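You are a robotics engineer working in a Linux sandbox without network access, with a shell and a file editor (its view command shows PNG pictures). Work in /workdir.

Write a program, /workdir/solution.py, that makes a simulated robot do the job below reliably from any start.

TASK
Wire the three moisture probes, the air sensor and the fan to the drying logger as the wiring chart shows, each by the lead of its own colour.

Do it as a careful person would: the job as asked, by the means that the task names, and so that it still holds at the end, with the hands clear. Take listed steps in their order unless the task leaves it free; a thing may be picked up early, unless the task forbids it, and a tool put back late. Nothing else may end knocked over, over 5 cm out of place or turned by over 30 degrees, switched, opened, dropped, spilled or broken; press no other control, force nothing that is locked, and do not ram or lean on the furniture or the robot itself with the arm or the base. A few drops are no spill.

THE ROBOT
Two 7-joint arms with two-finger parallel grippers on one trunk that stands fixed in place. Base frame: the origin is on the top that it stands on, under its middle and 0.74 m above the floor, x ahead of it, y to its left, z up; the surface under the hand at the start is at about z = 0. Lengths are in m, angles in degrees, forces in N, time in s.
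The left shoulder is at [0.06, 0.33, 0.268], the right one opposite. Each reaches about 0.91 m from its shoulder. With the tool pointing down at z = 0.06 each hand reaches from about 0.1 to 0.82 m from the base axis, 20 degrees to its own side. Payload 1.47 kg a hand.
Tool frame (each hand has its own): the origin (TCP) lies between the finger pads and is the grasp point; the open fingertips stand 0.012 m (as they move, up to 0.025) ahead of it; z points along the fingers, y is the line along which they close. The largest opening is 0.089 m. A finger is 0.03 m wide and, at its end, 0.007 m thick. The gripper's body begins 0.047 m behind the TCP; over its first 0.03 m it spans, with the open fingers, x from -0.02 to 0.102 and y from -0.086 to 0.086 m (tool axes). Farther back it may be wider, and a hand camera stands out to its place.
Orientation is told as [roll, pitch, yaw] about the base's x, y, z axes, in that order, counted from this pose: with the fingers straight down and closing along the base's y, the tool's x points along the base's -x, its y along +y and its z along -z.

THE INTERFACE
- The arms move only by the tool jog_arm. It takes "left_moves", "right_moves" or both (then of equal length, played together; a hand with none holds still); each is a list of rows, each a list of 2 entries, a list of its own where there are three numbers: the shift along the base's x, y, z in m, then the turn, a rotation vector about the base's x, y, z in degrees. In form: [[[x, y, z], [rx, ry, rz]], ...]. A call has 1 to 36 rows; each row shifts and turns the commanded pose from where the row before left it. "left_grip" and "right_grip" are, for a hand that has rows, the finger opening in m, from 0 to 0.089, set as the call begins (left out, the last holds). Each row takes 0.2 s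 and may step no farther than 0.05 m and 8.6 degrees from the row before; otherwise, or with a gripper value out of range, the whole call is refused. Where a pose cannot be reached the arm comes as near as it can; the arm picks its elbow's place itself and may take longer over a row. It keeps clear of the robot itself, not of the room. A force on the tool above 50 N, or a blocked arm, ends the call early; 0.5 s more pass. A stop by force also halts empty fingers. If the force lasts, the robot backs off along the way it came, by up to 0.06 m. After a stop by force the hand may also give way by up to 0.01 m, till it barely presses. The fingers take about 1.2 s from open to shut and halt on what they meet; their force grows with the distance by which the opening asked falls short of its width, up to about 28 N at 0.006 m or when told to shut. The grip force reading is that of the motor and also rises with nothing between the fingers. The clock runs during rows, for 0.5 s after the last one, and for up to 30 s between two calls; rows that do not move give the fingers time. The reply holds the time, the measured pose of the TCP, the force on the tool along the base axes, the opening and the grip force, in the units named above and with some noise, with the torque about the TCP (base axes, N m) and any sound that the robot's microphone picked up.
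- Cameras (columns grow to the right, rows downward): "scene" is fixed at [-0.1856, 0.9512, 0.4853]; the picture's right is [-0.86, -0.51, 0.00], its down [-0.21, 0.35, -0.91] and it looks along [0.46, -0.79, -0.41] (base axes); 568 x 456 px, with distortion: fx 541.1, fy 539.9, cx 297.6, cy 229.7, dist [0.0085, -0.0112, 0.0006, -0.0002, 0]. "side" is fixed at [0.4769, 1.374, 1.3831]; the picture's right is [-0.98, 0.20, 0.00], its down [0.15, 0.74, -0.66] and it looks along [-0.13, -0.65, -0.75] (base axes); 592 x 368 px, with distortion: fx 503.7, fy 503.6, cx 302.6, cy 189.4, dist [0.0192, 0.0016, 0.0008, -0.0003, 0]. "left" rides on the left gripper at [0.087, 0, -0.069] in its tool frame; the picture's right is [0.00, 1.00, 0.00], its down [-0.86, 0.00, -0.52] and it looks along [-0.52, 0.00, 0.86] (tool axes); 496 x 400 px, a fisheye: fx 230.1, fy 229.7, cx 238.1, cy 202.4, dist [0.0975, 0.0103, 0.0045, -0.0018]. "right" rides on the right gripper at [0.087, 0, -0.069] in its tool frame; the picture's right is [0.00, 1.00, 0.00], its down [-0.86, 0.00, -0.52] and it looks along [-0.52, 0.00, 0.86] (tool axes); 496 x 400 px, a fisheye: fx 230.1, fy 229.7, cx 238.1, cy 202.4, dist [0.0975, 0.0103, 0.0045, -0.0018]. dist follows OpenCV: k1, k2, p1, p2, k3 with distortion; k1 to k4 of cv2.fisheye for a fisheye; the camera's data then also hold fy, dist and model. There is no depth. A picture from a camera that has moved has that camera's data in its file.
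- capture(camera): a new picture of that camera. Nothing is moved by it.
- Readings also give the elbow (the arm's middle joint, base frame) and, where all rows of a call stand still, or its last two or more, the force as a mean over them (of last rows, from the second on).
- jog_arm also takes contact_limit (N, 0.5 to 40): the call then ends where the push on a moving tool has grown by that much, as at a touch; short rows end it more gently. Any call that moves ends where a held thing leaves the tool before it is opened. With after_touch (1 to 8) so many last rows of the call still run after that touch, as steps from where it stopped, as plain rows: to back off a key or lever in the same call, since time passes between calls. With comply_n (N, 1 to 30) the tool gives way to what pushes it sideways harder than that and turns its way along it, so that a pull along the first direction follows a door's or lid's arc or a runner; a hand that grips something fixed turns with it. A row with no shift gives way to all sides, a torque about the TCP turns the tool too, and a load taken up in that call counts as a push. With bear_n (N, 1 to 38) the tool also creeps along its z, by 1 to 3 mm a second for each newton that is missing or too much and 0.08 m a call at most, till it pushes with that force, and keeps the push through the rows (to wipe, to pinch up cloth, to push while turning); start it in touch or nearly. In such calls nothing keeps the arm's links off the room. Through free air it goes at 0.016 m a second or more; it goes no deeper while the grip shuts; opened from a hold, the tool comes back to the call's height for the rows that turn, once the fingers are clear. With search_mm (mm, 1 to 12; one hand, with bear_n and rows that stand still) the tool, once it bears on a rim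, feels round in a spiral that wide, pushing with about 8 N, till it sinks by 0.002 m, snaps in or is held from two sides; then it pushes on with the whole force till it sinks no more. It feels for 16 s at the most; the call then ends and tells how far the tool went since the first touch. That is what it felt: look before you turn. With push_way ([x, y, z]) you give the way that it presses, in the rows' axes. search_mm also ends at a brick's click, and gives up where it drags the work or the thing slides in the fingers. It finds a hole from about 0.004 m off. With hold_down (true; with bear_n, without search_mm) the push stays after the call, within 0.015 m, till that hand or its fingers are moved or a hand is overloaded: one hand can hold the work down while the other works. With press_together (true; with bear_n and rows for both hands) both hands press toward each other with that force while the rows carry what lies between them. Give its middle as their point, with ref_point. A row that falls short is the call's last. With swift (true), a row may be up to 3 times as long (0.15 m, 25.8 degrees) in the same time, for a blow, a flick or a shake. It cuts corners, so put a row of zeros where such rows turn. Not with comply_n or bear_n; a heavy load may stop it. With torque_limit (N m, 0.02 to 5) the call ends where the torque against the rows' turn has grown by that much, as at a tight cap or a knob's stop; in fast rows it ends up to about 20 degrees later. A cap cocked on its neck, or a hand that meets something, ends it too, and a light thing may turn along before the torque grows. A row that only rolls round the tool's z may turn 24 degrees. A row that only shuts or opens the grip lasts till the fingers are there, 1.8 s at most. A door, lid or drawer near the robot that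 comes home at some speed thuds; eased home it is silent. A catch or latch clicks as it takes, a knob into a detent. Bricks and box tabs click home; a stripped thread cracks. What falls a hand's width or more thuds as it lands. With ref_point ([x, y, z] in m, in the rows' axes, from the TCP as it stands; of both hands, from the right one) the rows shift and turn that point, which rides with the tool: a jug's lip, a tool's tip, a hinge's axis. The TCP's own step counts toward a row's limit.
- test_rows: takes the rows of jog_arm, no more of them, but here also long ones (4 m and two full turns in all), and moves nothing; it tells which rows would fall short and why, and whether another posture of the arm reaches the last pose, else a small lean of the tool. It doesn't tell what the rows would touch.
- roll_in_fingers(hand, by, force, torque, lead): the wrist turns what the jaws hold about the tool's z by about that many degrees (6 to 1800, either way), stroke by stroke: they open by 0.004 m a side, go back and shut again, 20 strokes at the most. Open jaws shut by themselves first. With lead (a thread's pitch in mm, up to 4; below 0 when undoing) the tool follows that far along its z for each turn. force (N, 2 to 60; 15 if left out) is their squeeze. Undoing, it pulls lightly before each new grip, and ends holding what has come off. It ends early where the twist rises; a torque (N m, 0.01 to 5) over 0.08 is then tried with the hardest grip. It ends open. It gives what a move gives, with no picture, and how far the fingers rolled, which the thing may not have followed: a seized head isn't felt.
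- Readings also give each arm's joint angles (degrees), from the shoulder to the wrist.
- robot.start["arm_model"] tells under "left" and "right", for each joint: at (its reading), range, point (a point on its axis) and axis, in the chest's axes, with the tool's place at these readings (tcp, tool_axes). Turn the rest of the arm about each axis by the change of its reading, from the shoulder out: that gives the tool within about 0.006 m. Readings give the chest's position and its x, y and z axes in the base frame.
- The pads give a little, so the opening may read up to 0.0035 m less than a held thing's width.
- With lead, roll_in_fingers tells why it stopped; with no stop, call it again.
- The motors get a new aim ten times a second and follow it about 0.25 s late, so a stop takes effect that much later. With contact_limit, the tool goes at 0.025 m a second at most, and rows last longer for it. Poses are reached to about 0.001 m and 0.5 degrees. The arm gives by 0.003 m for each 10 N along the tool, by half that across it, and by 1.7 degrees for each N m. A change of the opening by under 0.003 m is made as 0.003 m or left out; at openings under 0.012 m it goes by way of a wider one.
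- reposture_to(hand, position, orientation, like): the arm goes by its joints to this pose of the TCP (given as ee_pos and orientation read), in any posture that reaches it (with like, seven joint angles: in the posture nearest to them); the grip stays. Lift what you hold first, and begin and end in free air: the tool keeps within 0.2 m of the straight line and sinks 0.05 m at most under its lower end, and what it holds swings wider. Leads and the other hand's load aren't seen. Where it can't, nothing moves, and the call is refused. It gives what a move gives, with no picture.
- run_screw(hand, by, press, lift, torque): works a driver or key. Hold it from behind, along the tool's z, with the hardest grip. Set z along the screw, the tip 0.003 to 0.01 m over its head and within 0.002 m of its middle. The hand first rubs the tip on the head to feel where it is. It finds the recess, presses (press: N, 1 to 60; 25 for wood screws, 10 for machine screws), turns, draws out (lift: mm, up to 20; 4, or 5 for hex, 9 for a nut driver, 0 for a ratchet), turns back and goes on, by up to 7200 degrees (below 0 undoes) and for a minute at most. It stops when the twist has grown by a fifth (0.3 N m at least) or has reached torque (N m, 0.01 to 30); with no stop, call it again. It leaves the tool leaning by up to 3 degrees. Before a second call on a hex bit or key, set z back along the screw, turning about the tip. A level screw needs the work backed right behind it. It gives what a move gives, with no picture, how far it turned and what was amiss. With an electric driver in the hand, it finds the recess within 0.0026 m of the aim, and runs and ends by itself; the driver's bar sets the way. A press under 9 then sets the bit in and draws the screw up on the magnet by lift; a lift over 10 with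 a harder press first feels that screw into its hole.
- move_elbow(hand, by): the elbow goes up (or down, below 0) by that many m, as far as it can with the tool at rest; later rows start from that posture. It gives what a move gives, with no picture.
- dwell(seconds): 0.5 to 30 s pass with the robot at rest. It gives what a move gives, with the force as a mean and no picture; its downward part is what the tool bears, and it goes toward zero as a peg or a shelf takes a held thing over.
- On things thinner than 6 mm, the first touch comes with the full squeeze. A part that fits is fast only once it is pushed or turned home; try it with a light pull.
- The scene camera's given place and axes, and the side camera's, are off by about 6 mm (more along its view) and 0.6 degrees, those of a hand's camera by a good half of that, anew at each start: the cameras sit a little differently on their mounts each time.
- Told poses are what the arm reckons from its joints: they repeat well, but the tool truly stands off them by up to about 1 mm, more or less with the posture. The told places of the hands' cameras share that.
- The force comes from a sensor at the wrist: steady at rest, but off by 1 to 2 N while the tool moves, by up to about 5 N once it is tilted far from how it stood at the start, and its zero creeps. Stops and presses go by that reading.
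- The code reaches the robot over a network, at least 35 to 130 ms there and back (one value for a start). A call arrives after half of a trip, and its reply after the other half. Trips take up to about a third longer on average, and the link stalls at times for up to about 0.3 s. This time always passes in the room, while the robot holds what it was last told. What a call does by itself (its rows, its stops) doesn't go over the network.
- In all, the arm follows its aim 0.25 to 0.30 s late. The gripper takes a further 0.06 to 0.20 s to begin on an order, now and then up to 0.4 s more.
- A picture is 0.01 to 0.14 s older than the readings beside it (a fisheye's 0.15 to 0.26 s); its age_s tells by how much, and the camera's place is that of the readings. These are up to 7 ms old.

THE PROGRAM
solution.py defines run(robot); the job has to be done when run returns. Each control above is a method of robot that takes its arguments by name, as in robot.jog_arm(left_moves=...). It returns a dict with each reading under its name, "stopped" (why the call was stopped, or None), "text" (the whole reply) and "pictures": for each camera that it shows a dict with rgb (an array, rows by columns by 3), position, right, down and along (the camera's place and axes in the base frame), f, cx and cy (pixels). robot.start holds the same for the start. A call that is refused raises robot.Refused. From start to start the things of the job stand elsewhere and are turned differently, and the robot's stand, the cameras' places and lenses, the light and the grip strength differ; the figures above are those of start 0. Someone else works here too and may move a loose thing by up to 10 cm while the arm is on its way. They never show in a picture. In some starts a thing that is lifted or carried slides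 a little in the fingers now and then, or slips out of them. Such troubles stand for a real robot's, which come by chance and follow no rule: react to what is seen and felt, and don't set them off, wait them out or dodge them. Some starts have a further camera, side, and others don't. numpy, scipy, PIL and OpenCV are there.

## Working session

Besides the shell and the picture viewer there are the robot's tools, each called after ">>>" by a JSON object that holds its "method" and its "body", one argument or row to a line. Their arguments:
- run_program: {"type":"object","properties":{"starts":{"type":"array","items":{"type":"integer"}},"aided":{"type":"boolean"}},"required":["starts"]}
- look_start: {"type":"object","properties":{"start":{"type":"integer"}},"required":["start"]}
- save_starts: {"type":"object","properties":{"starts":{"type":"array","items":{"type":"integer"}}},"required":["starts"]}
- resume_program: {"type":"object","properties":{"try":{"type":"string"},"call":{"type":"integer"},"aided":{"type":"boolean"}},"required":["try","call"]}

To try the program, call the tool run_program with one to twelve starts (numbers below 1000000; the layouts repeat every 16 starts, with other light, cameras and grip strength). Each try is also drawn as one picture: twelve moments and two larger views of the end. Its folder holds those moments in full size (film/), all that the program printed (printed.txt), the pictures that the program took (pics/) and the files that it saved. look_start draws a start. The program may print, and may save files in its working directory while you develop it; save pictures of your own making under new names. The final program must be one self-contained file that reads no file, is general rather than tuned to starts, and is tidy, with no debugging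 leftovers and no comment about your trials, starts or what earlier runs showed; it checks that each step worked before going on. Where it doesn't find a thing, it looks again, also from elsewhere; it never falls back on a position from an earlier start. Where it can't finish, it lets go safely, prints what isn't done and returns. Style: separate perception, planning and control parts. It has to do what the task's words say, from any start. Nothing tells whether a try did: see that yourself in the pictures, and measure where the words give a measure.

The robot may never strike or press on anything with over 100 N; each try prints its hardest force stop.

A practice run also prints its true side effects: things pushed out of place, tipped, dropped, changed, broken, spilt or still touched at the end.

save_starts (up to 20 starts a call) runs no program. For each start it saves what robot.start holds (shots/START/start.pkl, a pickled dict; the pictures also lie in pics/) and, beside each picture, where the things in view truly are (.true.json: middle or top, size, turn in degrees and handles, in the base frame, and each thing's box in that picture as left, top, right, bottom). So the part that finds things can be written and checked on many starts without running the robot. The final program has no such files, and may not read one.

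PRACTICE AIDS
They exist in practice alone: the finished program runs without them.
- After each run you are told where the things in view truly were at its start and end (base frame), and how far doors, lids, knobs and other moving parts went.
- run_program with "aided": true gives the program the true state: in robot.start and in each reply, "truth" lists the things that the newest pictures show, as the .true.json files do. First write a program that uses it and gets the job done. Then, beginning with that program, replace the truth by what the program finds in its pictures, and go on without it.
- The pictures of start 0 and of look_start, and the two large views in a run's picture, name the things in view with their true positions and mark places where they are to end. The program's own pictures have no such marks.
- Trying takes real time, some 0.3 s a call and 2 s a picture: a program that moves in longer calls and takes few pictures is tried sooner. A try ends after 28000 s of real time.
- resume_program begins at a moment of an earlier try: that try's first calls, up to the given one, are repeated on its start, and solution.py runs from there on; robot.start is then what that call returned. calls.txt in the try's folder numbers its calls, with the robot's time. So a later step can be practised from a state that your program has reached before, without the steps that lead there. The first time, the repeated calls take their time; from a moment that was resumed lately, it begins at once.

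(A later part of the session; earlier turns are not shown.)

View /workdir/tmp/m.png

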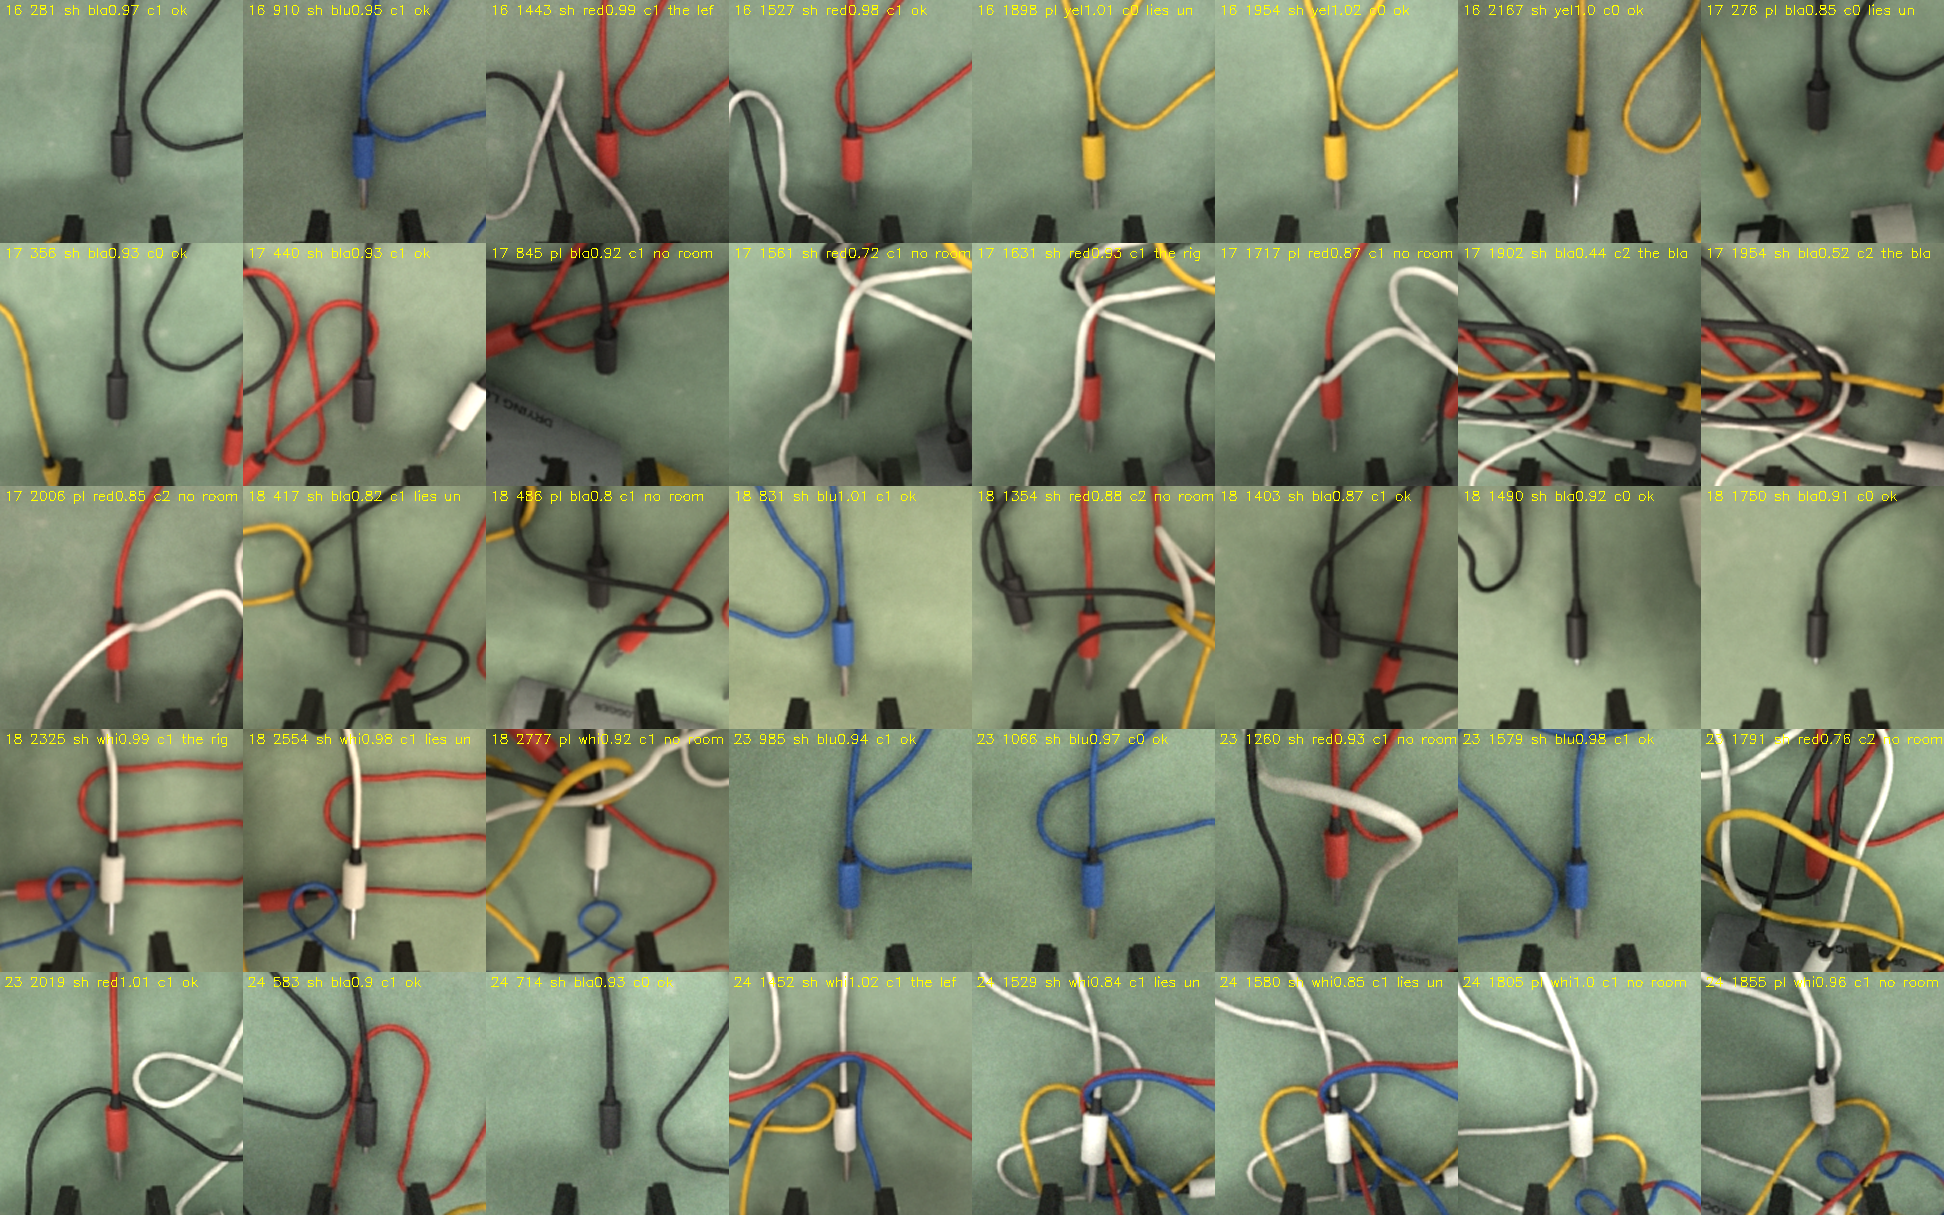

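```bash
cd /workdir && wc -l src/*.py && cat src/head.py src/kinem.py
```

```text
  231 src/arm.py
   67 src/dev.py
   10 src/head.py
  209 src/job.py
  160 src/kinem.py
  237 src/plan.py
  165 src/see1.py
  120 src/see2.py
  122 src/see3.py
  121 src/see4.py
 1442 total
import itertools
import math
from dataclasses import dataclass, replace

import cv2
import numpy as np
from scipy import ndimage
from scipy.optimize import least_squares
from scipy.spatial.transform import Rotation

# ----------------------------------------------------------------------------
# Geometry and kinematics
# ----------------------------------------------------------------------------
FINGERS_DOWN = np.diag([-1.0, 1.0, -1.0])
UP = np.array([0.0, 0.0, 1.0])


def from_angles(roll, pitch, yaw):
    return Rotation.from_euler("xyz", [roll, pitch, yaw], degrees=True).as_matrix() @ FINGERS_DOWN


def to_angles(axes):
    return Rotation.from_matrix(axes @ FINGERS_DOWN).as_euler("xyz", degrees=True)


def turn_between(start, end):
    """Rotation vector (degrees, base axes) that takes one set of axes to another."""
    return Rotation.from_matrix(end @ start.T).as_rotvec(degrees=True)


def turned(vector_deg):
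    return Rotation.from_rotvec(vector_deg, degrees=True).as_matrix()


def heading(yaw):
    return np.array([math.cos(math.radians(yaw)), math.sin(math.radians(yaw)), 0.0])


def wrap(angle):
    return (angle + 180.0) % 360.0 - 180.0


@dataclass
class Pose:
    p: np.ndarray
    R: np.ndarray

    def shifted(self, by):
        return Pose(self.p + np.asarray(by, float), self.R)

    def at_height(self, z):
        return Pose(np.array([self.p[0], self.p[1], z]), self.R)

    def towards(self, other, share):
        return Pose(self.p + share * (other.p - self.p), turned(share * turn_between(self.R, other.R)) @ self.R)

    def place(self, points):
        return np.asarray(points) @ self.R.T + self.p


def tool_pose(position, yaw=0.0, lean=0.0):
    """Fingers down, the camera behind the heading `yaw`, the hand leaning back by `lean`."""
    return Pose(np.array(position, float), from_angles(0.0, -lean, yaw))


def subdivide(corners, step=0.04, turn=8.0):
    """Poses along the straight legs between the corners, without the first corner."""
    poses = []
    for a, b in zip(corners, corners[1:]):
        n = max(1, math.ceil(np.linalg.norm(b.p - a.p) / step), math.ceil(np.linalg.norm(turn_between(a.R, b.R)) / turn))
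        poses += [a.towards(b, k / n) for k in range(1, n + 1)]
    return poses


class Chain:
    """One arm's joints. Angles are in radians; the methods work on many postures at once."""

    def __init__(self, start, side):
        model = start["arm_model"][side]
        chest, axes = np.array(start["chest position"]), np.array(start["chest axes"])
        self.rest = np.radians(model["at"])
        self.low, self.high = np.radians(model["range"]).T
        self.points = np.array(model["point"]) @ axes + chest
        self.axes = np.array(model["axis"]) @ axes
        self.axes /= np.linalg.norm(self.axes, axis=1, keepdims=True)
        self.tcp = np.array(model["tcp"]) @ axes + chest
        self.tool = (np.array(model["tool_axes"]) @ axes).T
        self.cross = np.cross(np.eye(3), self.axes[:, None, :])
        self.shoulder = self.points[0]
        self.seeds = np.random.default_rng(0).uniform(-1, 1, (160, 7)) * [1.8, 0.8, 1.4, 0.8, 3.0, 1.2, 3.0]
        self.seeds[:, 3] += 2.2

    def forward(self, q):
        n = len(q)
        R, t = np.tile(np.eye(3), (n, 1, 1)), np.zeros((n, 3))
        points, axes = np.empty((n, 7, 3)), np.empty((n, 7, 3))
        for i, K in enumerate(self.cross):
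            points[:, i], axes[:, i] = R @ self.points[i] + t, R @ self.axes[i]
            angle = (q[:, i] - self.rest[i])[:, None, None]
            R = R @ (np.eye(3) + np.sin(angle) * K + (1 - np.cos(angle)) * (K @ K))
            t = points[:, i] - R @ self.points[i]
        return R @ self.tcp + t, R @ self.tool, points, axes

    def solve(self, position, orientation, q, rounds=25):
        """The postures next to q that reach the pose(s), and which of them do."""
        margin = math.radians(5.0)
        q = np.clip(q, self.low + margin, self.high - margin)
        for k in range(rounds + 1):
            p, R, points, axes = self.forward(q)
            twist = Rotation.from_matrix(orientation @ R.transpose(0, 2, 1)).as_rotvec()
            error = np.hstack([position - p, 0.3 * twist])
            size = np.linalg.norm(error, axis=1)
            if k == rounds or size.max() < 1e-4:
                return q, size < 5e-4
            J = np.concatenate([np.cross(axes, p[:, None] - points), 0.3 * axes], axis=2)
            step = (J @ np.linalg.solve(J.transpose(0, 2, 1) @ J + 1e-4 * np.eye(6), error[..., None]))[..., 0]
            step *= np.minimum(1.0, 0.5 / (np.abs(step).max(axis=1, keepdims=True) + 1e-9))
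            q = np.clip(q + step, self.low + margin, self.high - margin)

    def awkwardness(self, q):
        """Grows as the elbow sinks, a joint nears its stop or the wrist straightens."""
        room = np.degrees(np.minimum(q - self.low, self.high - q))
        comfort = np.array([50.0, 25.0, 50.0, 12.0, 20.0, 20.0, 25.0])
        stops = (np.clip(1 - room / comfort, 0, 1) ** 2).sum(axis=1)
        elbow = np.clip(self.shoulder[2] + 0.29 - self.forward(q)[2][:, 3, 2], 0, None)
        straight = np.clip(1 - np.abs(q[:, 5]) / 0.3, 0, 1)
        return 2.0 * stops + 6.0 * elbow + 0.6 * straight + 0.1 * q[:, 2] ** 2 + 0.2 * (q[:, 5] < 0)

    def eased(self, pose, q, stride):
        """Each posture swivelled by at most `stride` to wherever it is least awkward."""
        p, _, points, axes = self.forward(q)
        swivel = np.linalg.svd(np.concatenate([np.cross(axes, p[:, None] - points), axes], axis=2))[0][:, :, 6]
        tries, reached = self.solve(pose.p, pose.R, np.vstack([q, q + stride * swivel, q - stride * swivel]), 4)
        cost = np.where(reached, self.awkwardness(tries), np.inf).reshape(3, -1)
        cost[1:] += 0.1 * stride
        best, each = cost.argmin(axis=0), np.arange(len(q))
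        return tries.reshape(3, -1, 7)[best, each], cost[best, each]

    def postures(self, pose):
        """Distinct postures for a pose."""
        q, reached = self.solve(pose.p, pose.R, self.seeds, 30)
        q = q[reached]
        for stride in (0.4, 0.2) if len(q) else ():
            q = self.eased(pose, q, stride)[0]
        return q[np.unique(np.round(q / 0.35), axis=0, return_index=True)[1]]

    def track(self, poses, q):
        """From one of the postures q at poses[0], the least awkward smooth run through all: (run, cost)."""
        if not len(q):
            return None, np.inf
        runs, worst = q[:, None], self.awkwardness(q)
        total = worst.copy()
        for pose in poses[1:]:
            q, cost = self.eased(pose, self.solve(pose.p, pose.R, runs[:, -1], 6)[0], 0.15)
            jump = np.abs(q - runs[:, -1]).max(axis=1)
            keep = np.isfinite(cost) & (jump < 0.6)
            if not keep.any():
                return None, np.inf
            runs = np.concatenate([runs, q[:, None]], axis=1)[keep]
            worst, total = np.maximum(worst, cost)[keep], (total + cost + jump)[keep]
        score = 0.5 * worst + 0.5 * total / len(poses)
        return runs[score.argmin()], score.min()

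    def route(self, poses):
        """The best smooth run through the poses, with a free choice of the first posture: (run, cost)."""
        ahead, cost = self.track(poses, self.postures(poses[0]))
        if cost < 0.6:
            return ahead, cost
        back, back_cost = self.track(poses[::-1], self.postures(poses[-1]))
        return (back[::-1], back_cost) if back_cost < cost else (ahead, cost)
```

```bash
cd /workdir && cat src/plan.py
```

```text
# ----------------------------------------------------------------------------
# Planning: the hand's shape and its paths
# ----------------------------------------------------------------------------
FINGERTIP, FINGER_HALF_WIDTH = 0.025, 0.015
FINGER_GAP = 0.004  # from the fingers' front edge to the front of the plug's body
LEANS = (0.0, 14.0, 22.0, 30.0)
OPENING = 0.026
HOVER, TRAVEL_HEIGHT, HANG_HEIGHT = 0.12, 0.22, 0.68
COLUMN_LANE = 0.27  # base x at which a hand passes the columns and has room to turn
STAND_OFF = 0.02  # of a pin's tip from its socket
LEAD_REACH = 0.33  # how far apart a lead's plugs may be without drawing on it


def hand_outline():
    """Points on the slightly open hand, in the tool frame."""
    half = OPENING / 2
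    blocks = [((-0.015, 0.015), half + 0.008, (0.0, 0.024)), ((-0.015, 0.015), half + 0.035, (-0.045, -0.015)),
              ((-0.022, 0.022), 0.06, (-0.077, -0.047)), ((-0.037, 0.037), 0.06, (-0.17, -0.12, -0.077)),
              ((-0.056, -0.033), 0.03, (-0.118, -0.082)), ((0.05, 0.08, 0.112), 0.04, (-0.10, -0.066))]
    return np.array([(x, y, z) for xs, side, zs in blocks for x in xs for z in zs for y in np.linspace(-side, side, 7)])


HAND = hand_outline()


def hand_clear(bench, poses, plugs=True):
    return not bench.occupied(np.array([pose.place(HAND) for pose in poses]), 0.002, plugs).any()


def finger_front(lean):
    return FINGERTIP * math.sin(math.radians(lean)) + FINGER_HALF_WIDTH * math.cos(math.radians(lean))


def hand_on_plug(centre, yaw, lean):
    """The tool's pose round a level plug, as it takes one that lies on the table with 1 mm to spare."""
    drop = FINGERTIP * math.cos(math.radians(lean)) + FINGER_HALF_WIDTH * math.sin(math.radians(lean))
    along = BODY_LENGTH / 2 - FINGER_GAP - finger_front(lean)
    return tool_pose(centre + along * heading(yaw) + (drop + 0.001 - BODY_RADIUS) * UP, yaw, lean)


def hand_at_socket(row, socket, depth, lean):
    """The tool's pose when the tip of the held plug is `depth` inside the socket."""
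    return hand_on_plug(socket.mouth + (depth - PIN_LENGTH[socket.lead] - BODY_LENGTH / 2) * row.ahead, row.yaw, lean)


def least_lean(bench, plug=None, socket=None):
    """The smallest lean at which the hand has room at the plug and at the socket."""
    for lean in LEANS:
        if plug and not hand_clear(bench, [hand_on_plug(plug.centre, plug.yaw, lean)]):
            continue
        if socket and not hand_clear(bench, [hand_at_socket(bench.row, socket, PIN_LENGTH[socket.lead], lean)], plugs=False):
            continue
        return lean
    return None


def round_columns(start, end):
    """Corners from one pose to another that keep the hand's camera off the arms' columns."""
    if abs(start.p[1] - end.p[1]) < 0.08:
        return [start, end]
    detour = [pose.shifted([COLUMN_LANE - pose.p[0], 0.0, 0.0]) for pose in (start, end) if pose.p[0] < COLUMN_LANE - 0.02]
    return [start, *detour, end]


def level_carry(bench, start, end):
    """Corners from a grasp to above an end pose, as low as the devices allow."""
    for height in (HOVER, TRAVEL_HEIGHT):
        corners = round_columns(start.at_height(height), end.at_height(height))
        if hand_clear(bench, subdivide(corners, 0.02)):
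            return corners
    return None


def hanging_carry(bench, start, landing, end, lean):
    """Corners that lift a whole lead, lay its other plug at `landing` and come down above an end pose."""
    row = bench.row
    (ahead, left, _), (to_ahead, to_left, _) = row.local([start.p, landing])
    stages = [(min(ahead - 0.03, -0.1), left, 0.30, lean), (-0.13, left, HANG_HEIGHT, 60.0),
              (to_ahead + 0.04, to_left, HANG_HEIGHT, 60.0), (to_ahead + 0.04, to_left, 0.55, 45.0),
              (to_ahead - 0.08, to_left, 0.40, 20.0)]
    corners = [start.at_height(HOVER), *(tool_pose(row.point(*stage[:3]), row.yaw, stage[3]) for stage in stages), end.at_height(HOVER)]
    return corners if hand_clear(bench, subdivide(corners)) else None


# ----------------------------------------------------------------------------
# Planning: what to do next
# ----------------------------------------------------------------------------
@dataclass(eq=False)
class Move:
    """One grasp and what follows it."""
    kind: str  # "plug in", "shift" (a plug to a clear place), "tow" (by the cable) or "press" (a plug home)
    colour: str
    grasp: Pose
    lean: float
    path: list  # corners from above the grasp to where the hand's work begins
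    cost: float
    plug: Plug = None
    socket: Socket = None
    arm: object = None


class Planner:
    """Weighs every move that the table allows. `tried` holds the moves that did not seat a plug."""

    def __init__(self, table, arms, tried):
        self.table, self.bench, self.row = table, table.bench, table.bench.row
        self.arms, self.tried = arms, tried

    def seated(self, colour):
        return [socket for socket in self.bench.ends(colour) if socket.state != "empty"]

    def loose(self, colour):
        return self.table.plugs.get(colour, [])[:2 - len(self.seated(colour))]

    def clear_places(self, near, anchors=(), leaving=None, beside=0.0):
        """The best few places for a plug: free, near a point, in a hand's room and within the lead's reach of the anchors."""
        places, litter = self.table.litter(leaving)
        ahead = self.row.local(places)[:, 0]
        cost = 15.0 * litter + 1.5 * np.linalg.norm(places - near, axis=1) + 4.0 * np.abs(ahead + 0.125)
        cost[(ahead > -0.095) | (ahead < -0.21)] = np.inf
        for anchor in anchors:
            cost[(np.linalg.norm(places - anchor, axis=1) > LEAD_REACH) | (np.abs((places - anchor) @ self.row.left) < beside)] = np.inf
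        for column in self.bench.columns:
            cost += 8.0 * np.clip(0.24 - np.linalg.norm(places[:, :2] - column[:2], axis=1), 0.0, None)
        best = []
        while len(best) < 3 and np.isfinite(cost.min()):
            best.append((places[cost.argmin()], cost.min()))
            cost[np.linalg.norm(places - best[-1][0], axis=1) < 0.08] = np.inf
        return best

    def burial(self, colour):
        """How much a lead, once plugged in, would lie over the other leads' loose plugs."""
        low, high = sorted(self.bench.left_of(socket.mouth) for socket in self.bench.ends(colour))
        counts = [sum(low - 0.01 < self.bench.left_of(plug.centre) < high + 0.01 for plug in self.loose(other))
                  for other in self.table.plugs if other != colour]
        return sum(0.3 * count ** 2 for count in counts)

    def plug_ins(self, plug):
        partners = [other for other in self.loose(plug.colour) if other is not plug]
        for socket, far_socket in itertools.permutations(self.bench.ends(plug.colour)):
            lean = least_lean(self.bench, plug, socket)
            if socket.state != "empty" or lean is None:
                continue
            grasp, ready = hand_on_plug(plug.centre, plug.yaw, lean), hand_at_socket(self.row, socket, -STAND_OFF, lean)
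            cost = 0.3 * np.linalg.norm(socket.mouth - plug.centre) + lean / 100
            ways = []
            if far_socket.state != "empty":
                ways.append((level_carry(self.bench, grasp, ready), 0.0))
            elif partners and np.linalg.norm(partners[0].centre - socket.mouth) < LEAD_REACH:
                hemmed_in = partners[0].clutter + 2 * (least_lean(self.bench, partners[0]) is None)
                ways.append((level_carry(self.bench, grasp, ready), 0.9 * hemmed_in))
            if far_socket.state == "empty":
                for landing, litter in self.clear_places(far_socket.mouth, [socket.mouth], plug.colour, 0.09):
                    ways.append((hanging_carry(self.bench, grasp, landing, ready, lean), 0.5 + 0.5 * litter))
            for path, extra in ways:
                if path:
                    yield Move("plug in", plug.colour, grasp, lean, path + [ready], cost + extra, plug, socket)

    def shifts(self, plug):
        lean = least_lean(self.bench, plug)
        if lean is not None:
            grasp = hand_on_plug(plug.centre, plug.yaw, lean)
            for place, litter in self.clear_places(plug.centre, [socket.mouth for socket in self.seated(plug.colour)]):
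                down = hand_on_plug(place, self.row.yaw, lean)
                path = level_carry(self.bench, grasp, down)
                if path and hand_clear(self.bench, [down]):
                    yield Move("shift", plug.colour, grasp, lean, path + [down], 2.5 + 0.5 * litter, plug)

    def tows(self, colour):
        plugs, anchors = self.loose(colour), [socket.mouth for socket in self.seated(colour)]
        options = []
        for spot, yaw in self.table.cable_spots(colour):
            if plugs:
                hanging = min(np.linalg.norm(plug.centre - spot) for plug in plugs) + 0.05
                cost = 6.0 * abs(hanging - 0.12)
            else:
                hanging, cost = 0.22, -self.row.local(spot)[0]
            cost += sum(8.0 * max(0.0, 0.2 - np.linalg.norm(anchor - spot)) for anchor in anchors)
            for facing in (yaw, yaw + 180.0):
                grasp = tool_pose([spot[0], spot[1], FINGERTIP + 0.0005], facing)
                if hanging > 0.085 and hand_clear(self.bench, [grasp]):
                    options.append((cost + abs(wrap(facing - self.row.yaw)) / 120, grasp, min(hanging, 0.24)))
        chosen = []
        for cost, grasp, hanging in sorted(options, key=lambda option: option[0]):
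            if len(chosen) < 6 and all(np.linalg.norm(grasp.p - other.p) > 0.025 for other in chosen):
                chosen.append(grasp)
                for place, litter in self.clear_places(grasp.p, anchors, colour)[:2]:
                    over, behind = (Pose(place + along * self.row.ahead, grasp.R) for along in (0.03, -0.06))
                    path = [pose.at_height(height) for pose, height in
                            ((grasp, hanging + 0.07), (over, hanging + 0.07), (over, hanging + 0.03), (behind, 0.04))]
                    if hand_clear(self.bench, subdivide(path)):
                        yield Move("tow", colour, grasp, 0.0, path, 6.0 + cost + 0.3 * litter)

    def presses(self, socket):
        lean = least_lean(self.bench, socket=socket)
        if lean is not None:
            behind = hand_at_socket(self.row, socket, -BODY_LENGTH, lean)
            yield Move("press", socket.lead, behind, lean, [behind.at_height(HOVER), behind], 0.0, socket=socket)

    def moves(self, colour):
        for socket in self.bench.ends(colour):
            if socket.state == "partly":
                yield from self.presses(socket)
        for plug in self.loose(colour):
            if plug.clutter == CLEAN:
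                yield from self.plug_ins(plug)
            if plug.clutter != COVERED:
                yield from self.shifts(plug)
        if len(self.seated(colour)) < 2:
            yield from self.tows(colour)

    def cost_with(self, move, arm):
        """A move's cost with one arm, short of the arm's postures."""
        across = max(-arm.outward * pose.p[1] for pose in move.path)
        cost = move.cost + (max(0.0, across) / 0.25) ** 2 if across < 0.36 else np.inf
        for old in self.tried:
            if (old.kind, old.colour) == (move.kind, move.colour):
                cost += 0.3 + 0.6 * (old.arm is arm and old.socket is move.socket) + 2.5 * (np.linalg.norm(old.grasp.p - move.grasp.p) < 0.02)
        return cost

    def best_move(self):
        options = []
        for colour in self.bench.open_leads():
            urgency = -3.0 if self.seated(colour) else self.burial(colour)
            options += [(urgency + self.cost_with(move, arm), move, arm) for move in self.moves(colour) for arm in self.arms]
        best, least, weighed = None, np.inf, 0
        for cost, move, arm in sorted(options, key=lambda option: option[0]):
            if cost + 0.3 >= least or (best and weighed >= 10):
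                break
            weighed += 1
            hover = move.grasp.at_height(HOVER)
            cost += arm.chain.route([hover] + subdivide([hover, move.grasp, *move.path], 0.06, 12.0))[1]
            if cost < least:
                best, least = replace(move, arm=arm), cost
        return best
```

```bash
cd /workdir && cat src/arm.py
```

```text
# ----------------------------------------------------------------------------
# Control: the arms
# ----------------------------------------------------------------------------
STILL = [[0.0, 0.0, 0.0], [0.0, 0.0, 0.0]]
FULLY_OPEN = 0.089
PLUG_WIDTHS, CABLE_WIDTHS = (0.012, 0.0156), (0.0015, 0.006)


class Setback(Exception):
    """A step did not work; the job looks again and goes on from what it finds."""


class Rig:
    """The link to the robot: keeps the newest readings and the sounds heard."""

    def __init__(self, robot):
        self.robot, self.reading, self.sounds = robot, robot.start, []

    def call(self, control, **arguments):
        try:
            self.reading = getattr(self.robot, control)(**arguments)
        except self.robot.Refused as refusal:
            raise Setback(f"{control} was refused: {refusal}") from refusal
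        self.sounds += [line for line in self.reading["text"].splitlines() if line.startswith("heard")]
        return self.reading["stopped"]


class Arm:
    def __init__(self, rig, side):
        self.rig, self.side = rig, side
        self.chain = Chain(rig.robot.start, side)
        self.outward = np.sign(self.chain.shoulder[1])
        self.mount = np.zeros(6)
        self.aim = self.pose

    def read(self, name):
        return np.array(self.rig.reading[f"{self.side}_{name}"], float)

    @property
    def pose(self):
        return Pose(self.read("ee_pos"), from_angles(*self.read("orientation")))

    @property
    def joints(self):
        return np.radians(self.read("joint angles"))

    @property
    def width(self):
        return float(self.read("width"))

    @property
    def force(self):
        return self.read("mean force" if f"{self.side}_mean force" in self.rig.reading else "force")

    def jog(self, *corners, grip=None, rest=0, limit=None, step=0.04):
        """Straight legs through the corners, then `rest` still rows. Tells whether a touch ended it."""
        poses = [self.aim] + subdivide([self.aim, *corners], step)
        rows = [[(b.p - a.p).tolist(), turn_between(a.R, b.R).tolist()] for a, b in zip(poses, poses[1:])]
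        rows += [STILL] * rest
        options = {} if limit is None else {"contact_limit": limit}
        if grip is not None:
            options[f"{self.side}_grip"] = grip
        for first in range(0, len(rows), 36):
            if self.rig.call("jog_arm", **{f"{self.side}_moves": rows[first:first + 36]}, **options):
                self.aim = self.pose
                return True
        self.aim = poses[-1]
        return False

    def reposture(self, pose, joints):
        stopped = self.rig.call("reposture_to", hand=self.side, position=pose.p.tolist(),
                                orientation=to_angles(pose.R).tolist(), like=np.degrees(joints).tolist())
        self.aim = self.pose if stopped else pose
        if stopped:
            raise Setback(f"the {self.side} arm was stopped: {stopped}")

    def glide(self, poses, run):
        """Along planned poses by the joints, in as few strides as keep the tool on the path."""
        here = 0
        while here < len(poses) - 1:
            for there in range(len(poses) - 1, here, -1):
                passed = self.chain.forward(np.linspace(run[here], run[there], there - here + 1))[0]
                if np.abs(passed - [pose.p for pose in poses[here:there + 1]]).max() < 0.015:
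                    break
            self.reposture(poses[there], run[there])
            here = there

    def creep(self, corners, limit):
        """Through the corners, slowly and feeling for a snag."""
        poses = [self.aim] + subdivide([self.aim, *corners])
        run = self.chain.track(poses, self.joints[None])[0]
        if run is None:
            raise Setback(f"the {self.side} arm cannot follow the path")
        for here in range(0, len(poses) - 1, 4):
            there = min(here + 4, len(poses) - 1)
            if self.jog(*poses[here + 1:there + 1], limit=limit):
                raise Setback(f"the {self.side} hand was held up: {self.rig.reading['stopped']}")
            if np.abs(self.joints - run[there]).max() > 0.35 or np.linalg.norm(self.pose.p - self.aim.p) > 0.004:
                self.reposture(poses[there], run[there])

    def settle(self, pose):
        """Exactly to a pose nearby in free air, and at rest."""
        self.aim = self.pose
        self.jog(pose, rest=3)
        if np.linalg.norm(self.pose.p - pose.p) > 0.004:
            raise Setback(f"the {self.side} arm fell short")

    def travel(self, pose, *onward):
        """Empty-handed over the devices to a pose, in a posture that can go on through the onward corners."""
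        if self.aim.p[2] < TRAVEL_HEIGHT - 0.005:
            self.jog(self.aim.at_height(TRAVEL_HEIGHT))
        above = pose.at_height(max(pose.p[2], TRAVEL_HEIGHT))
        later = subdivide([above, pose, *onward], 0.06, 12.0)
        way = [self.aim] + subdivide(round_columns(self.aim, above))
        run, cost = self.chain.track(way + later, self.joints[None])
        if cost > 0.8:
            leave, arrive = (Pose(np.array([COLUMN_LANE, end.p[1], 0.33]), end.R) for end in (self.aim, above))
            fresh_way = [arrive] + subdivide([arrive, above])
            fresh_run, fresh_cost = self.chain.route(fresh_way + later)
            if fresh_cost < cost - 0.4:
                self.jog(leave)
                self.reposture(arrive, fresh_run[0])
                way, run = fresh_way, fresh_run
        if run is None:
            raise Setback(f"the {self.side} arm cannot get there")
        self.glide(way, run)
        self.jog(pose, rest=2)

    def touch_down(self, pose):
        """Down to where the fingertips meet the table under a grasp pose, and 1 mm up. Tells how much higher that is."""
        if not self.jog(pose.shifted(0.008 * UP), limit=3.0):
            self.jog(pose.shifted(-0.005 * UP), limit=3.0, step=0.002)
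        self.jog(self.aim.shifted(0.001 * UP), rest=1)
        return self.pose.p[2] - pose.p[2]

    def grip(self, narrowest, widest):
        self.jog(grip=0.0, rest=5)
        if not narrowest < self.width < widest:
            raise Setback(f"the {self.side} fingers closed to {1000 * self.width:.1f} mm")

    def let_go(self):
        """Takes the load off, opens and rises."""
        self.jog(self.pose, rest=1)
        self.jog(grip=OPENING, rest=4)
        self.jog(self.aim.at_height(max(self.aim.p[2], HOVER)))
        self.jog(self.aim.at_height(max(self.aim.p[2], TRAVEL_HEIGHT)), grip=FULLY_OPEN, rest=2)


# ----------------------------------------------------------------------------
# Control: a plug into its socket
# ----------------------------------------------------------------------------
POKES = [(0, 0), (0, 2), (0, -2), (2, 0), (-2, 0), (0, 4), (2, 2), (-2, 2), (0, -4), (2, -2), (-2, -2), (0, 6)]  # mm left, up
GRIP_PUSH, FIRM_PUSH = 24.0, 42.0  # N: what the fingers carry by friction, and what they may give from behind


class Insertion:
    """Feels a plug into its socket. `at_mouth` is the tool's pose with the pin's tip at the mouth."""

    def __init__(self, arm, row, socket, at_mouth):
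        self.arm, self.row, self.socket, self.at_mouth = arm, row, socket, at_mouth
        self.pin = PIN_LENGTH[socket.lead]
        self.take_zero()

    def take_zero(self):
        self.zero_force, self.zero_torque = self.arm.force, self.arm.read("torque")
        self.sounds_before = len(self.arm.rig.sounds)

    @property
    def depth(self):
        return (self.arm.pose.p - self.at_mouth.p) @ self.row.ahead

    @property
    def snapped(self):
        return any("snap" in sound for sound in self.arm.rig.sounds[self.sounds_before:])

    def enter(self):
        """Pokes round the expected place till the pin's tip goes in."""
        arm, ahead = self.arm, self.row.ahead
        for left, up in POKES:
            spot = self.at_mouth.shifted((left * self.row.left + up * UP) / 1000)
            if arm.jog(spot.shifted(-0.005 * ahead), limit=4.0, step=0.004, rest=3):
                break
            self.take_zero()
            arm.jog(spot.shifted(0.4 * self.pin * ahead), limit=4.0, step=0.001)
            if arm.width < PLUG_WIDTHS[0]:
                break
            if self.depth > 0.2 * self.pin:
                return
            arm.jog(arm.aim.shifted(-0.005 * ahead))
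        raise Setback(f"the {self.socket.lead} plug did not find its socket")

    def push(self, most_force, most_depth):
        """Pushes straight in, giving way sideways, till the plug snaps home or a limit is reached."""
        arm, ahead = self.arm, self.row.ahead
        arm.jog(rest=3)
        for _ in range(60):
            pose, force = arm.pose, arm.force - self.zero_force
            if self.snapped or -force @ ahead > most_force or self.depth > most_depth:
                break
            sideways = force - (force @ ahead) * ahead
            lever = pose.p - self.socket.mouth - 0.3 * self.pin * ahead
            moment = arm.read("torque") - self.zero_torque + np.cross(lever, force)
            turn = 1.5 * (moment - (moment @ ahead) * ahead) + 0.5 * turn_between(pose.R, self.at_mouth.R)
            advance = 0.002 if np.linalg.norm(sideways) < 1.5 else 0.0
            shift = advance * ahead + 0.00035 * sideways + np.cross(np.radians(turn), lever)
            if arm.jog(Pose(arm.aim.p + shift, turned(turn) @ arm.aim.R), rest=3):
                break
        return self.snapped

    def push_from_behind(self):
        """With the fingers round the cable, pushes on the back of the plug's body."""
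        arm, ahead = self.arm, self.row.ahead
        arm.jog(grip=0.0095, rest=6)
        self.take_zero()
        butting = self.pin - BODY_LENGTH + FINGER_GAP
        arm.jog(arm.aim.shifted((butting - self.depth) * ahead), limit=4.0, step=0.0015)
        return self.push(FIRM_PUSH, butting + 0.003)

    def seat(self):
        """The held plug from in front of the socket to home. Tells whether it snapped in."""
        arm = self.arm
        self.enter()
        self.socket.state = "partly"
        if self.push(GRIP_PUSH, self.pin + 0.001):
            return True
        arm.jog(arm.pose, rest=1)
        arm.jog(grip=OPENING, rest=4)
        arm.jog(arm.aim.shifted(-(self.depth + BODY_LENGTH) * self.row.ahead), limit=4.0)
        return self.push_from_behind()
```

```bash
cd /workdir && cat src/job.py
```

```text
# ----------------------------------------------------------------------------
# The job
# ----------------------------------------------------------------------------
MOST_MOVES = 36
SURVEY_SHIFTS = ((0.0, 0.0), (0.04, 0.1), (-0.07, -0.1))  # ahead, left: other places to look from


class Job:
    def __init__(self, robot):
        self.rig = Rig(robot)
        self.arms = [Arm(self.rig, side) for side in ("left", "right")]
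        self.at_work = sorted(self.arms, key=lambda arm: -arm.outward * arm.aim.p[1])
        self.bench, self.table, self.tried = None, None, []

    # Looking

    def park(self, but=None):
        for arm in [arm for arm in self.at_work if arm is not but]:
            arm.travel(tool_pose([0.25, 0.6 * arm.outward, 0.3], 30.0 * arm.outward))
        self.at_work = [but] if but else []

    def look(self, arm):
        picture = self.rig.robot.capture(camera=arm.side)["pictures"][arm.side]
        return View(picture, arm.side, arm.width, arm.mount)

    def look_from(self, stations):
        """Views from those of the (arm, pose) stations that can be reached."""
        views = []
        for arm in sorted(self.arms, key=lambda arm: arm not in self.at_work):
            poses = [pose for owner, pose in stations if owner is arm]
            while poses:
                poses.sort(key=lambda pose: -np.linalg.norm(pose.p - arm.aim.p))
                pose = poses.pop()
                try:
                    self.park(but=arm)
                    arm.travel(pose)
                    views.append(self.look(arm))
                except Setback as setback:
                    print(f"A view is left out: {setback}.")
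        return views

    def station(self, ahead, left, height, lean):
        """A pose to look from, with the arm that is best placed for it."""
        pose = tool_pose(self.bench.row.point(ahead, left, height), self.bench.row.yaw, lean)
        return max(self.arms, key=lambda arm: arm.outward * pose.p[1] + 0.24 * (arm in self.at_work)), pose

    def find_sockets(self):
        views = []
        for _, shift in SURVEY_SHIFTS:
            views += self.look_from([(arm, tool_pose([0.30, arm.outward * y + shift / 2, TRAVEL_HEIGHT], 0.0, 20.0))
                                     for arm in self.arms for y in (0.6, 0.4, 0.2, 0.0)])
            holes = locate_holes(views)[0]
            if len(holes) < 3:
                continue
            row, stations = fit_row(holes)[0], []
            for arm in self.arms:
                outward = arm.outward * row.local(holes)[:, 1]
                inner, outer = max(outward.min(), -0.15), max(outward.max() + 0.06, 0.0)
                for k, place in enumerate(np.linspace(inner, outer, max(3, round((outer - inner) / 0.12)))):
                    stations.append((arm, tool_pose(row.point(-0.1, arm.outward * place - shift / 2, 0.14), row.yaw + 18.0 * (-1) ** k, 20.0)))
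            views += self.look_from(stations)
            holes, mounts = locate_holes(views)
            row = fit_row(holes)[0]
            sockets = name_sockets(views, row, holes)
            if sockets_complete(sockets):
                for arm in self.arms:
                    arm.mount = mounts.get(arm.side, arm.mount)
                self.bench = Bench(row, sockets, [arm.chain.shoulder for arm in self.arms])
                return
        raise Setback("the sockets were not all found")

    def read_wiring(self):
        bench = self.bench
        for ahead, left in itertools.product((-0.03, -0.09), (-0.16, -0.06, -0.26, 0.06, 0.18)):
            for view in self.look_from([self.station(ahead, bench.middle + left, 0.34, 50.0)]):
                wiring = read_chart(view, bench.row, bench.logger)
                if wiring:
                    for socket in bench.sockets:
                        socket.lead = socket.device
                    for colour, socket in wiring.items():
                        socket.lead = colour
                    return
        raise Setback("the wiring chart could not be read")

    def survey(self, ahead, left):
        """Looks over the whole table, and checks on the plugs that are in."""
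        bench = self.bench
        pictures = [Shares(view) for view in self.look_from(
            [self.station(ahead - 0.02, bench.middle + left + offset, 0.24, -15.0) for offset in (-0.5, -0.25, 0.0, 0.25, 0.5)])]
        for socket in [socket for socket in bench.sockets if socket.state != "empty"]:
            seen = seating(nearest_picture(pictures, socket.mouth), bench.row, socket)
            if seen != "home":
                for view in self.look_from([self.station(-0.02, bench.left_of(socket.mouth), TRAVEL_HEIGHT, -15.0)]):
                    seen = seating(Shares(view), bench.row, socket)
            if seen != "home":
                socket.state = seen
        self.table = Table(bench, pictures)

    # Handling

    def take_plug(self, move):
        """Looks at the plug from close by and grips it. Tells how much higher than planned the hand holds it."""
        arm = move.arm
        shares = Shares(self.look(arm))
        plug = fit_plug(shares, move.colour, move.plug.centre, 10, move.plug.yaw + np.arange(-16, 17, 8))
        clutter = clutter_at(shares, plug)
        grasp = hand_on_plug(plug.centre, plug.yaw, move.lean)
        if plug.score < LEAST_SCORE:
            raise Setback(f"the {move.colour} plug is not where it was seen")
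        if clutter > (CLEAN if move.socket else AMONG_CABLES) or not hand_clear(self.bench, [grasp]):
            raise Setback(f"there is no room for the fingers at the {move.colour} plug")
        arm.settle(grasp.at_height(HOVER))
        if clutter == CLEAN:
            higher = arm.touch_down(grasp)
        else:
            arm.jog(grasp.shifted(0.004 * UP), limit=3.0, rest=1)
            higher = arm.pose.p[2] - grasp.p[2]
        if higher > (0.0025 if move.socket else 0.006):
            raise Setback(f"something lies under the fingers at the {move.colour} plug")
        arm.grip(PLUG_WIDTHS[0], PLUG_WIDTHS[1] if move.socket else 0.02)
        return higher

    def plug_in(self, move):
        arm, row = move.arm, self.bench.row
        higher = self.take_plug(move)
        arm.creep([arm.aim.at_height(HOVER), *move.path[1:]], 5.0)
        at_mouth = hand_at_socket(row, move.socket, 0.0, move.lean).shifted(higher * UP)
        arm.settle(at_mouth.shifted(-STAND_OFF * row.ahead))
        return Insertion(arm, row, move.socket, at_mouth).seat()

    def shift(self, move):
        higher = self.take_plug(move)
        move.arm.creep([move.arm.aim.at_height(HOVER), *move.path[1:-1]], 5.0)
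        move.arm.jog(move.path[-1].shifted((higher + 0.001) * UP), limit=3.0)

    def tow(self, move):
        arm = move.arm
        arm.settle(move.grasp.at_height(HOVER))
        if arm.touch_down(move.grasp) > 0.003:
            raise Setback(f"something lies under the fingers at the {move.colour} cable")
        arm.grip(*CABLE_WIDTHS)
        arm.creep(move.path, 4.0)

    def press(self, move):
        arm, row = move.arm, self.bench.row
        if arm.jog(move.grasp, limit=3.0, rest=3):
            raise Setback(f"something is in the way behind the {move.colour} plug")
        return Insertion(arm, row, move.socket, hand_at_socket(row, move.socket, 0.0, move.lean)).push_from_behind()

    def put_down(self, move):
        """Lays whatever the hand still holds on the table, as gently as it can."""
        arm, row = move.arm, self.bench.row
        if not CABLE_WIDTHS[0] < arm.width < 0.02 or arm.aim.p[2] < 0.04 or (move.socket and move.socket.state != "empty"):
            return
        anchors = [socket.mouth for socket in self.bench.ends(move.colour) if socket.state != "empty"]
        places = Planner(self.table, self.arms, self.tried).clear_places(arm.aim.p * [1, 1, 0], anchors, move.colour)
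        clear = arm.aim.shifted(min(0.0, -0.1 - row.local(arm.aim.p)[0]) * row.ahead)
        down = hand_on_plug(places[0][0], row.yaw, move.lean) if places else clear.at_height(move.grasp.p[2])
        if arm.jog(clear, clear.at_height(max(clear.p[2], HOVER)), down.at_height(HOVER), limit=6.0):
            down = arm.aim.at_height(down.p[2])
        arm.jog(down.shifted(0.001 * UP), limit=3.0)

    def perform(self, move):
        arm, seated = move.arm, False
        try:
            self.park(but=arm)
            arm.jog(grip=OPENING, rest=1)
            arm.travel(move.grasp.at_height(HOVER), move.grasp, *move.path)
            seated = {"plug in": self.plug_in, "shift": self.shift, "tow": self.tow, "press": self.press}[move.kind](move)
        except Setback as setback:
            print(f"Trying again: {setback}.")
            self.put_down(move)
        if seated:
            move.socket.state = "home"
        else:
            self.tried.append(move)
        arm.let_go()

    def wire(self):
        self.park()
        self.find_sockets()
        self.read_wiring()
        in_vain = 0
        for _ in range(MOST_MOVES):
            self.survey(*SURVEY_SHIFTS[in_vain])
            if not self.bench.open_leads():
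                return
            move = Planner(self.table, self.arms, self.tried).best_move()
            in_vain = 0 if move else in_vain + 1
            if in_vain == len(SURVEY_SHIFTS):
                raise Setback("no way was found to take hold of the remaining leads")
            if move:
                self.perform(move)


def run(robot):
    job = Job(robot)
    try:
        job.wire()
    except Setback as setback:
        print(f"Giving up: {setback}.")
    try:
        job.park()
    except Setback as setback:
        print(f"The hands are not parked: {setback}.")
    undone = job.bench.open_leads() if job.bench and job.table else COLOURS
    print(f"Not wired: the {', '.join(undone)} lead(s)." if undone else "All five leads are plugged in as the chart shows.")
```

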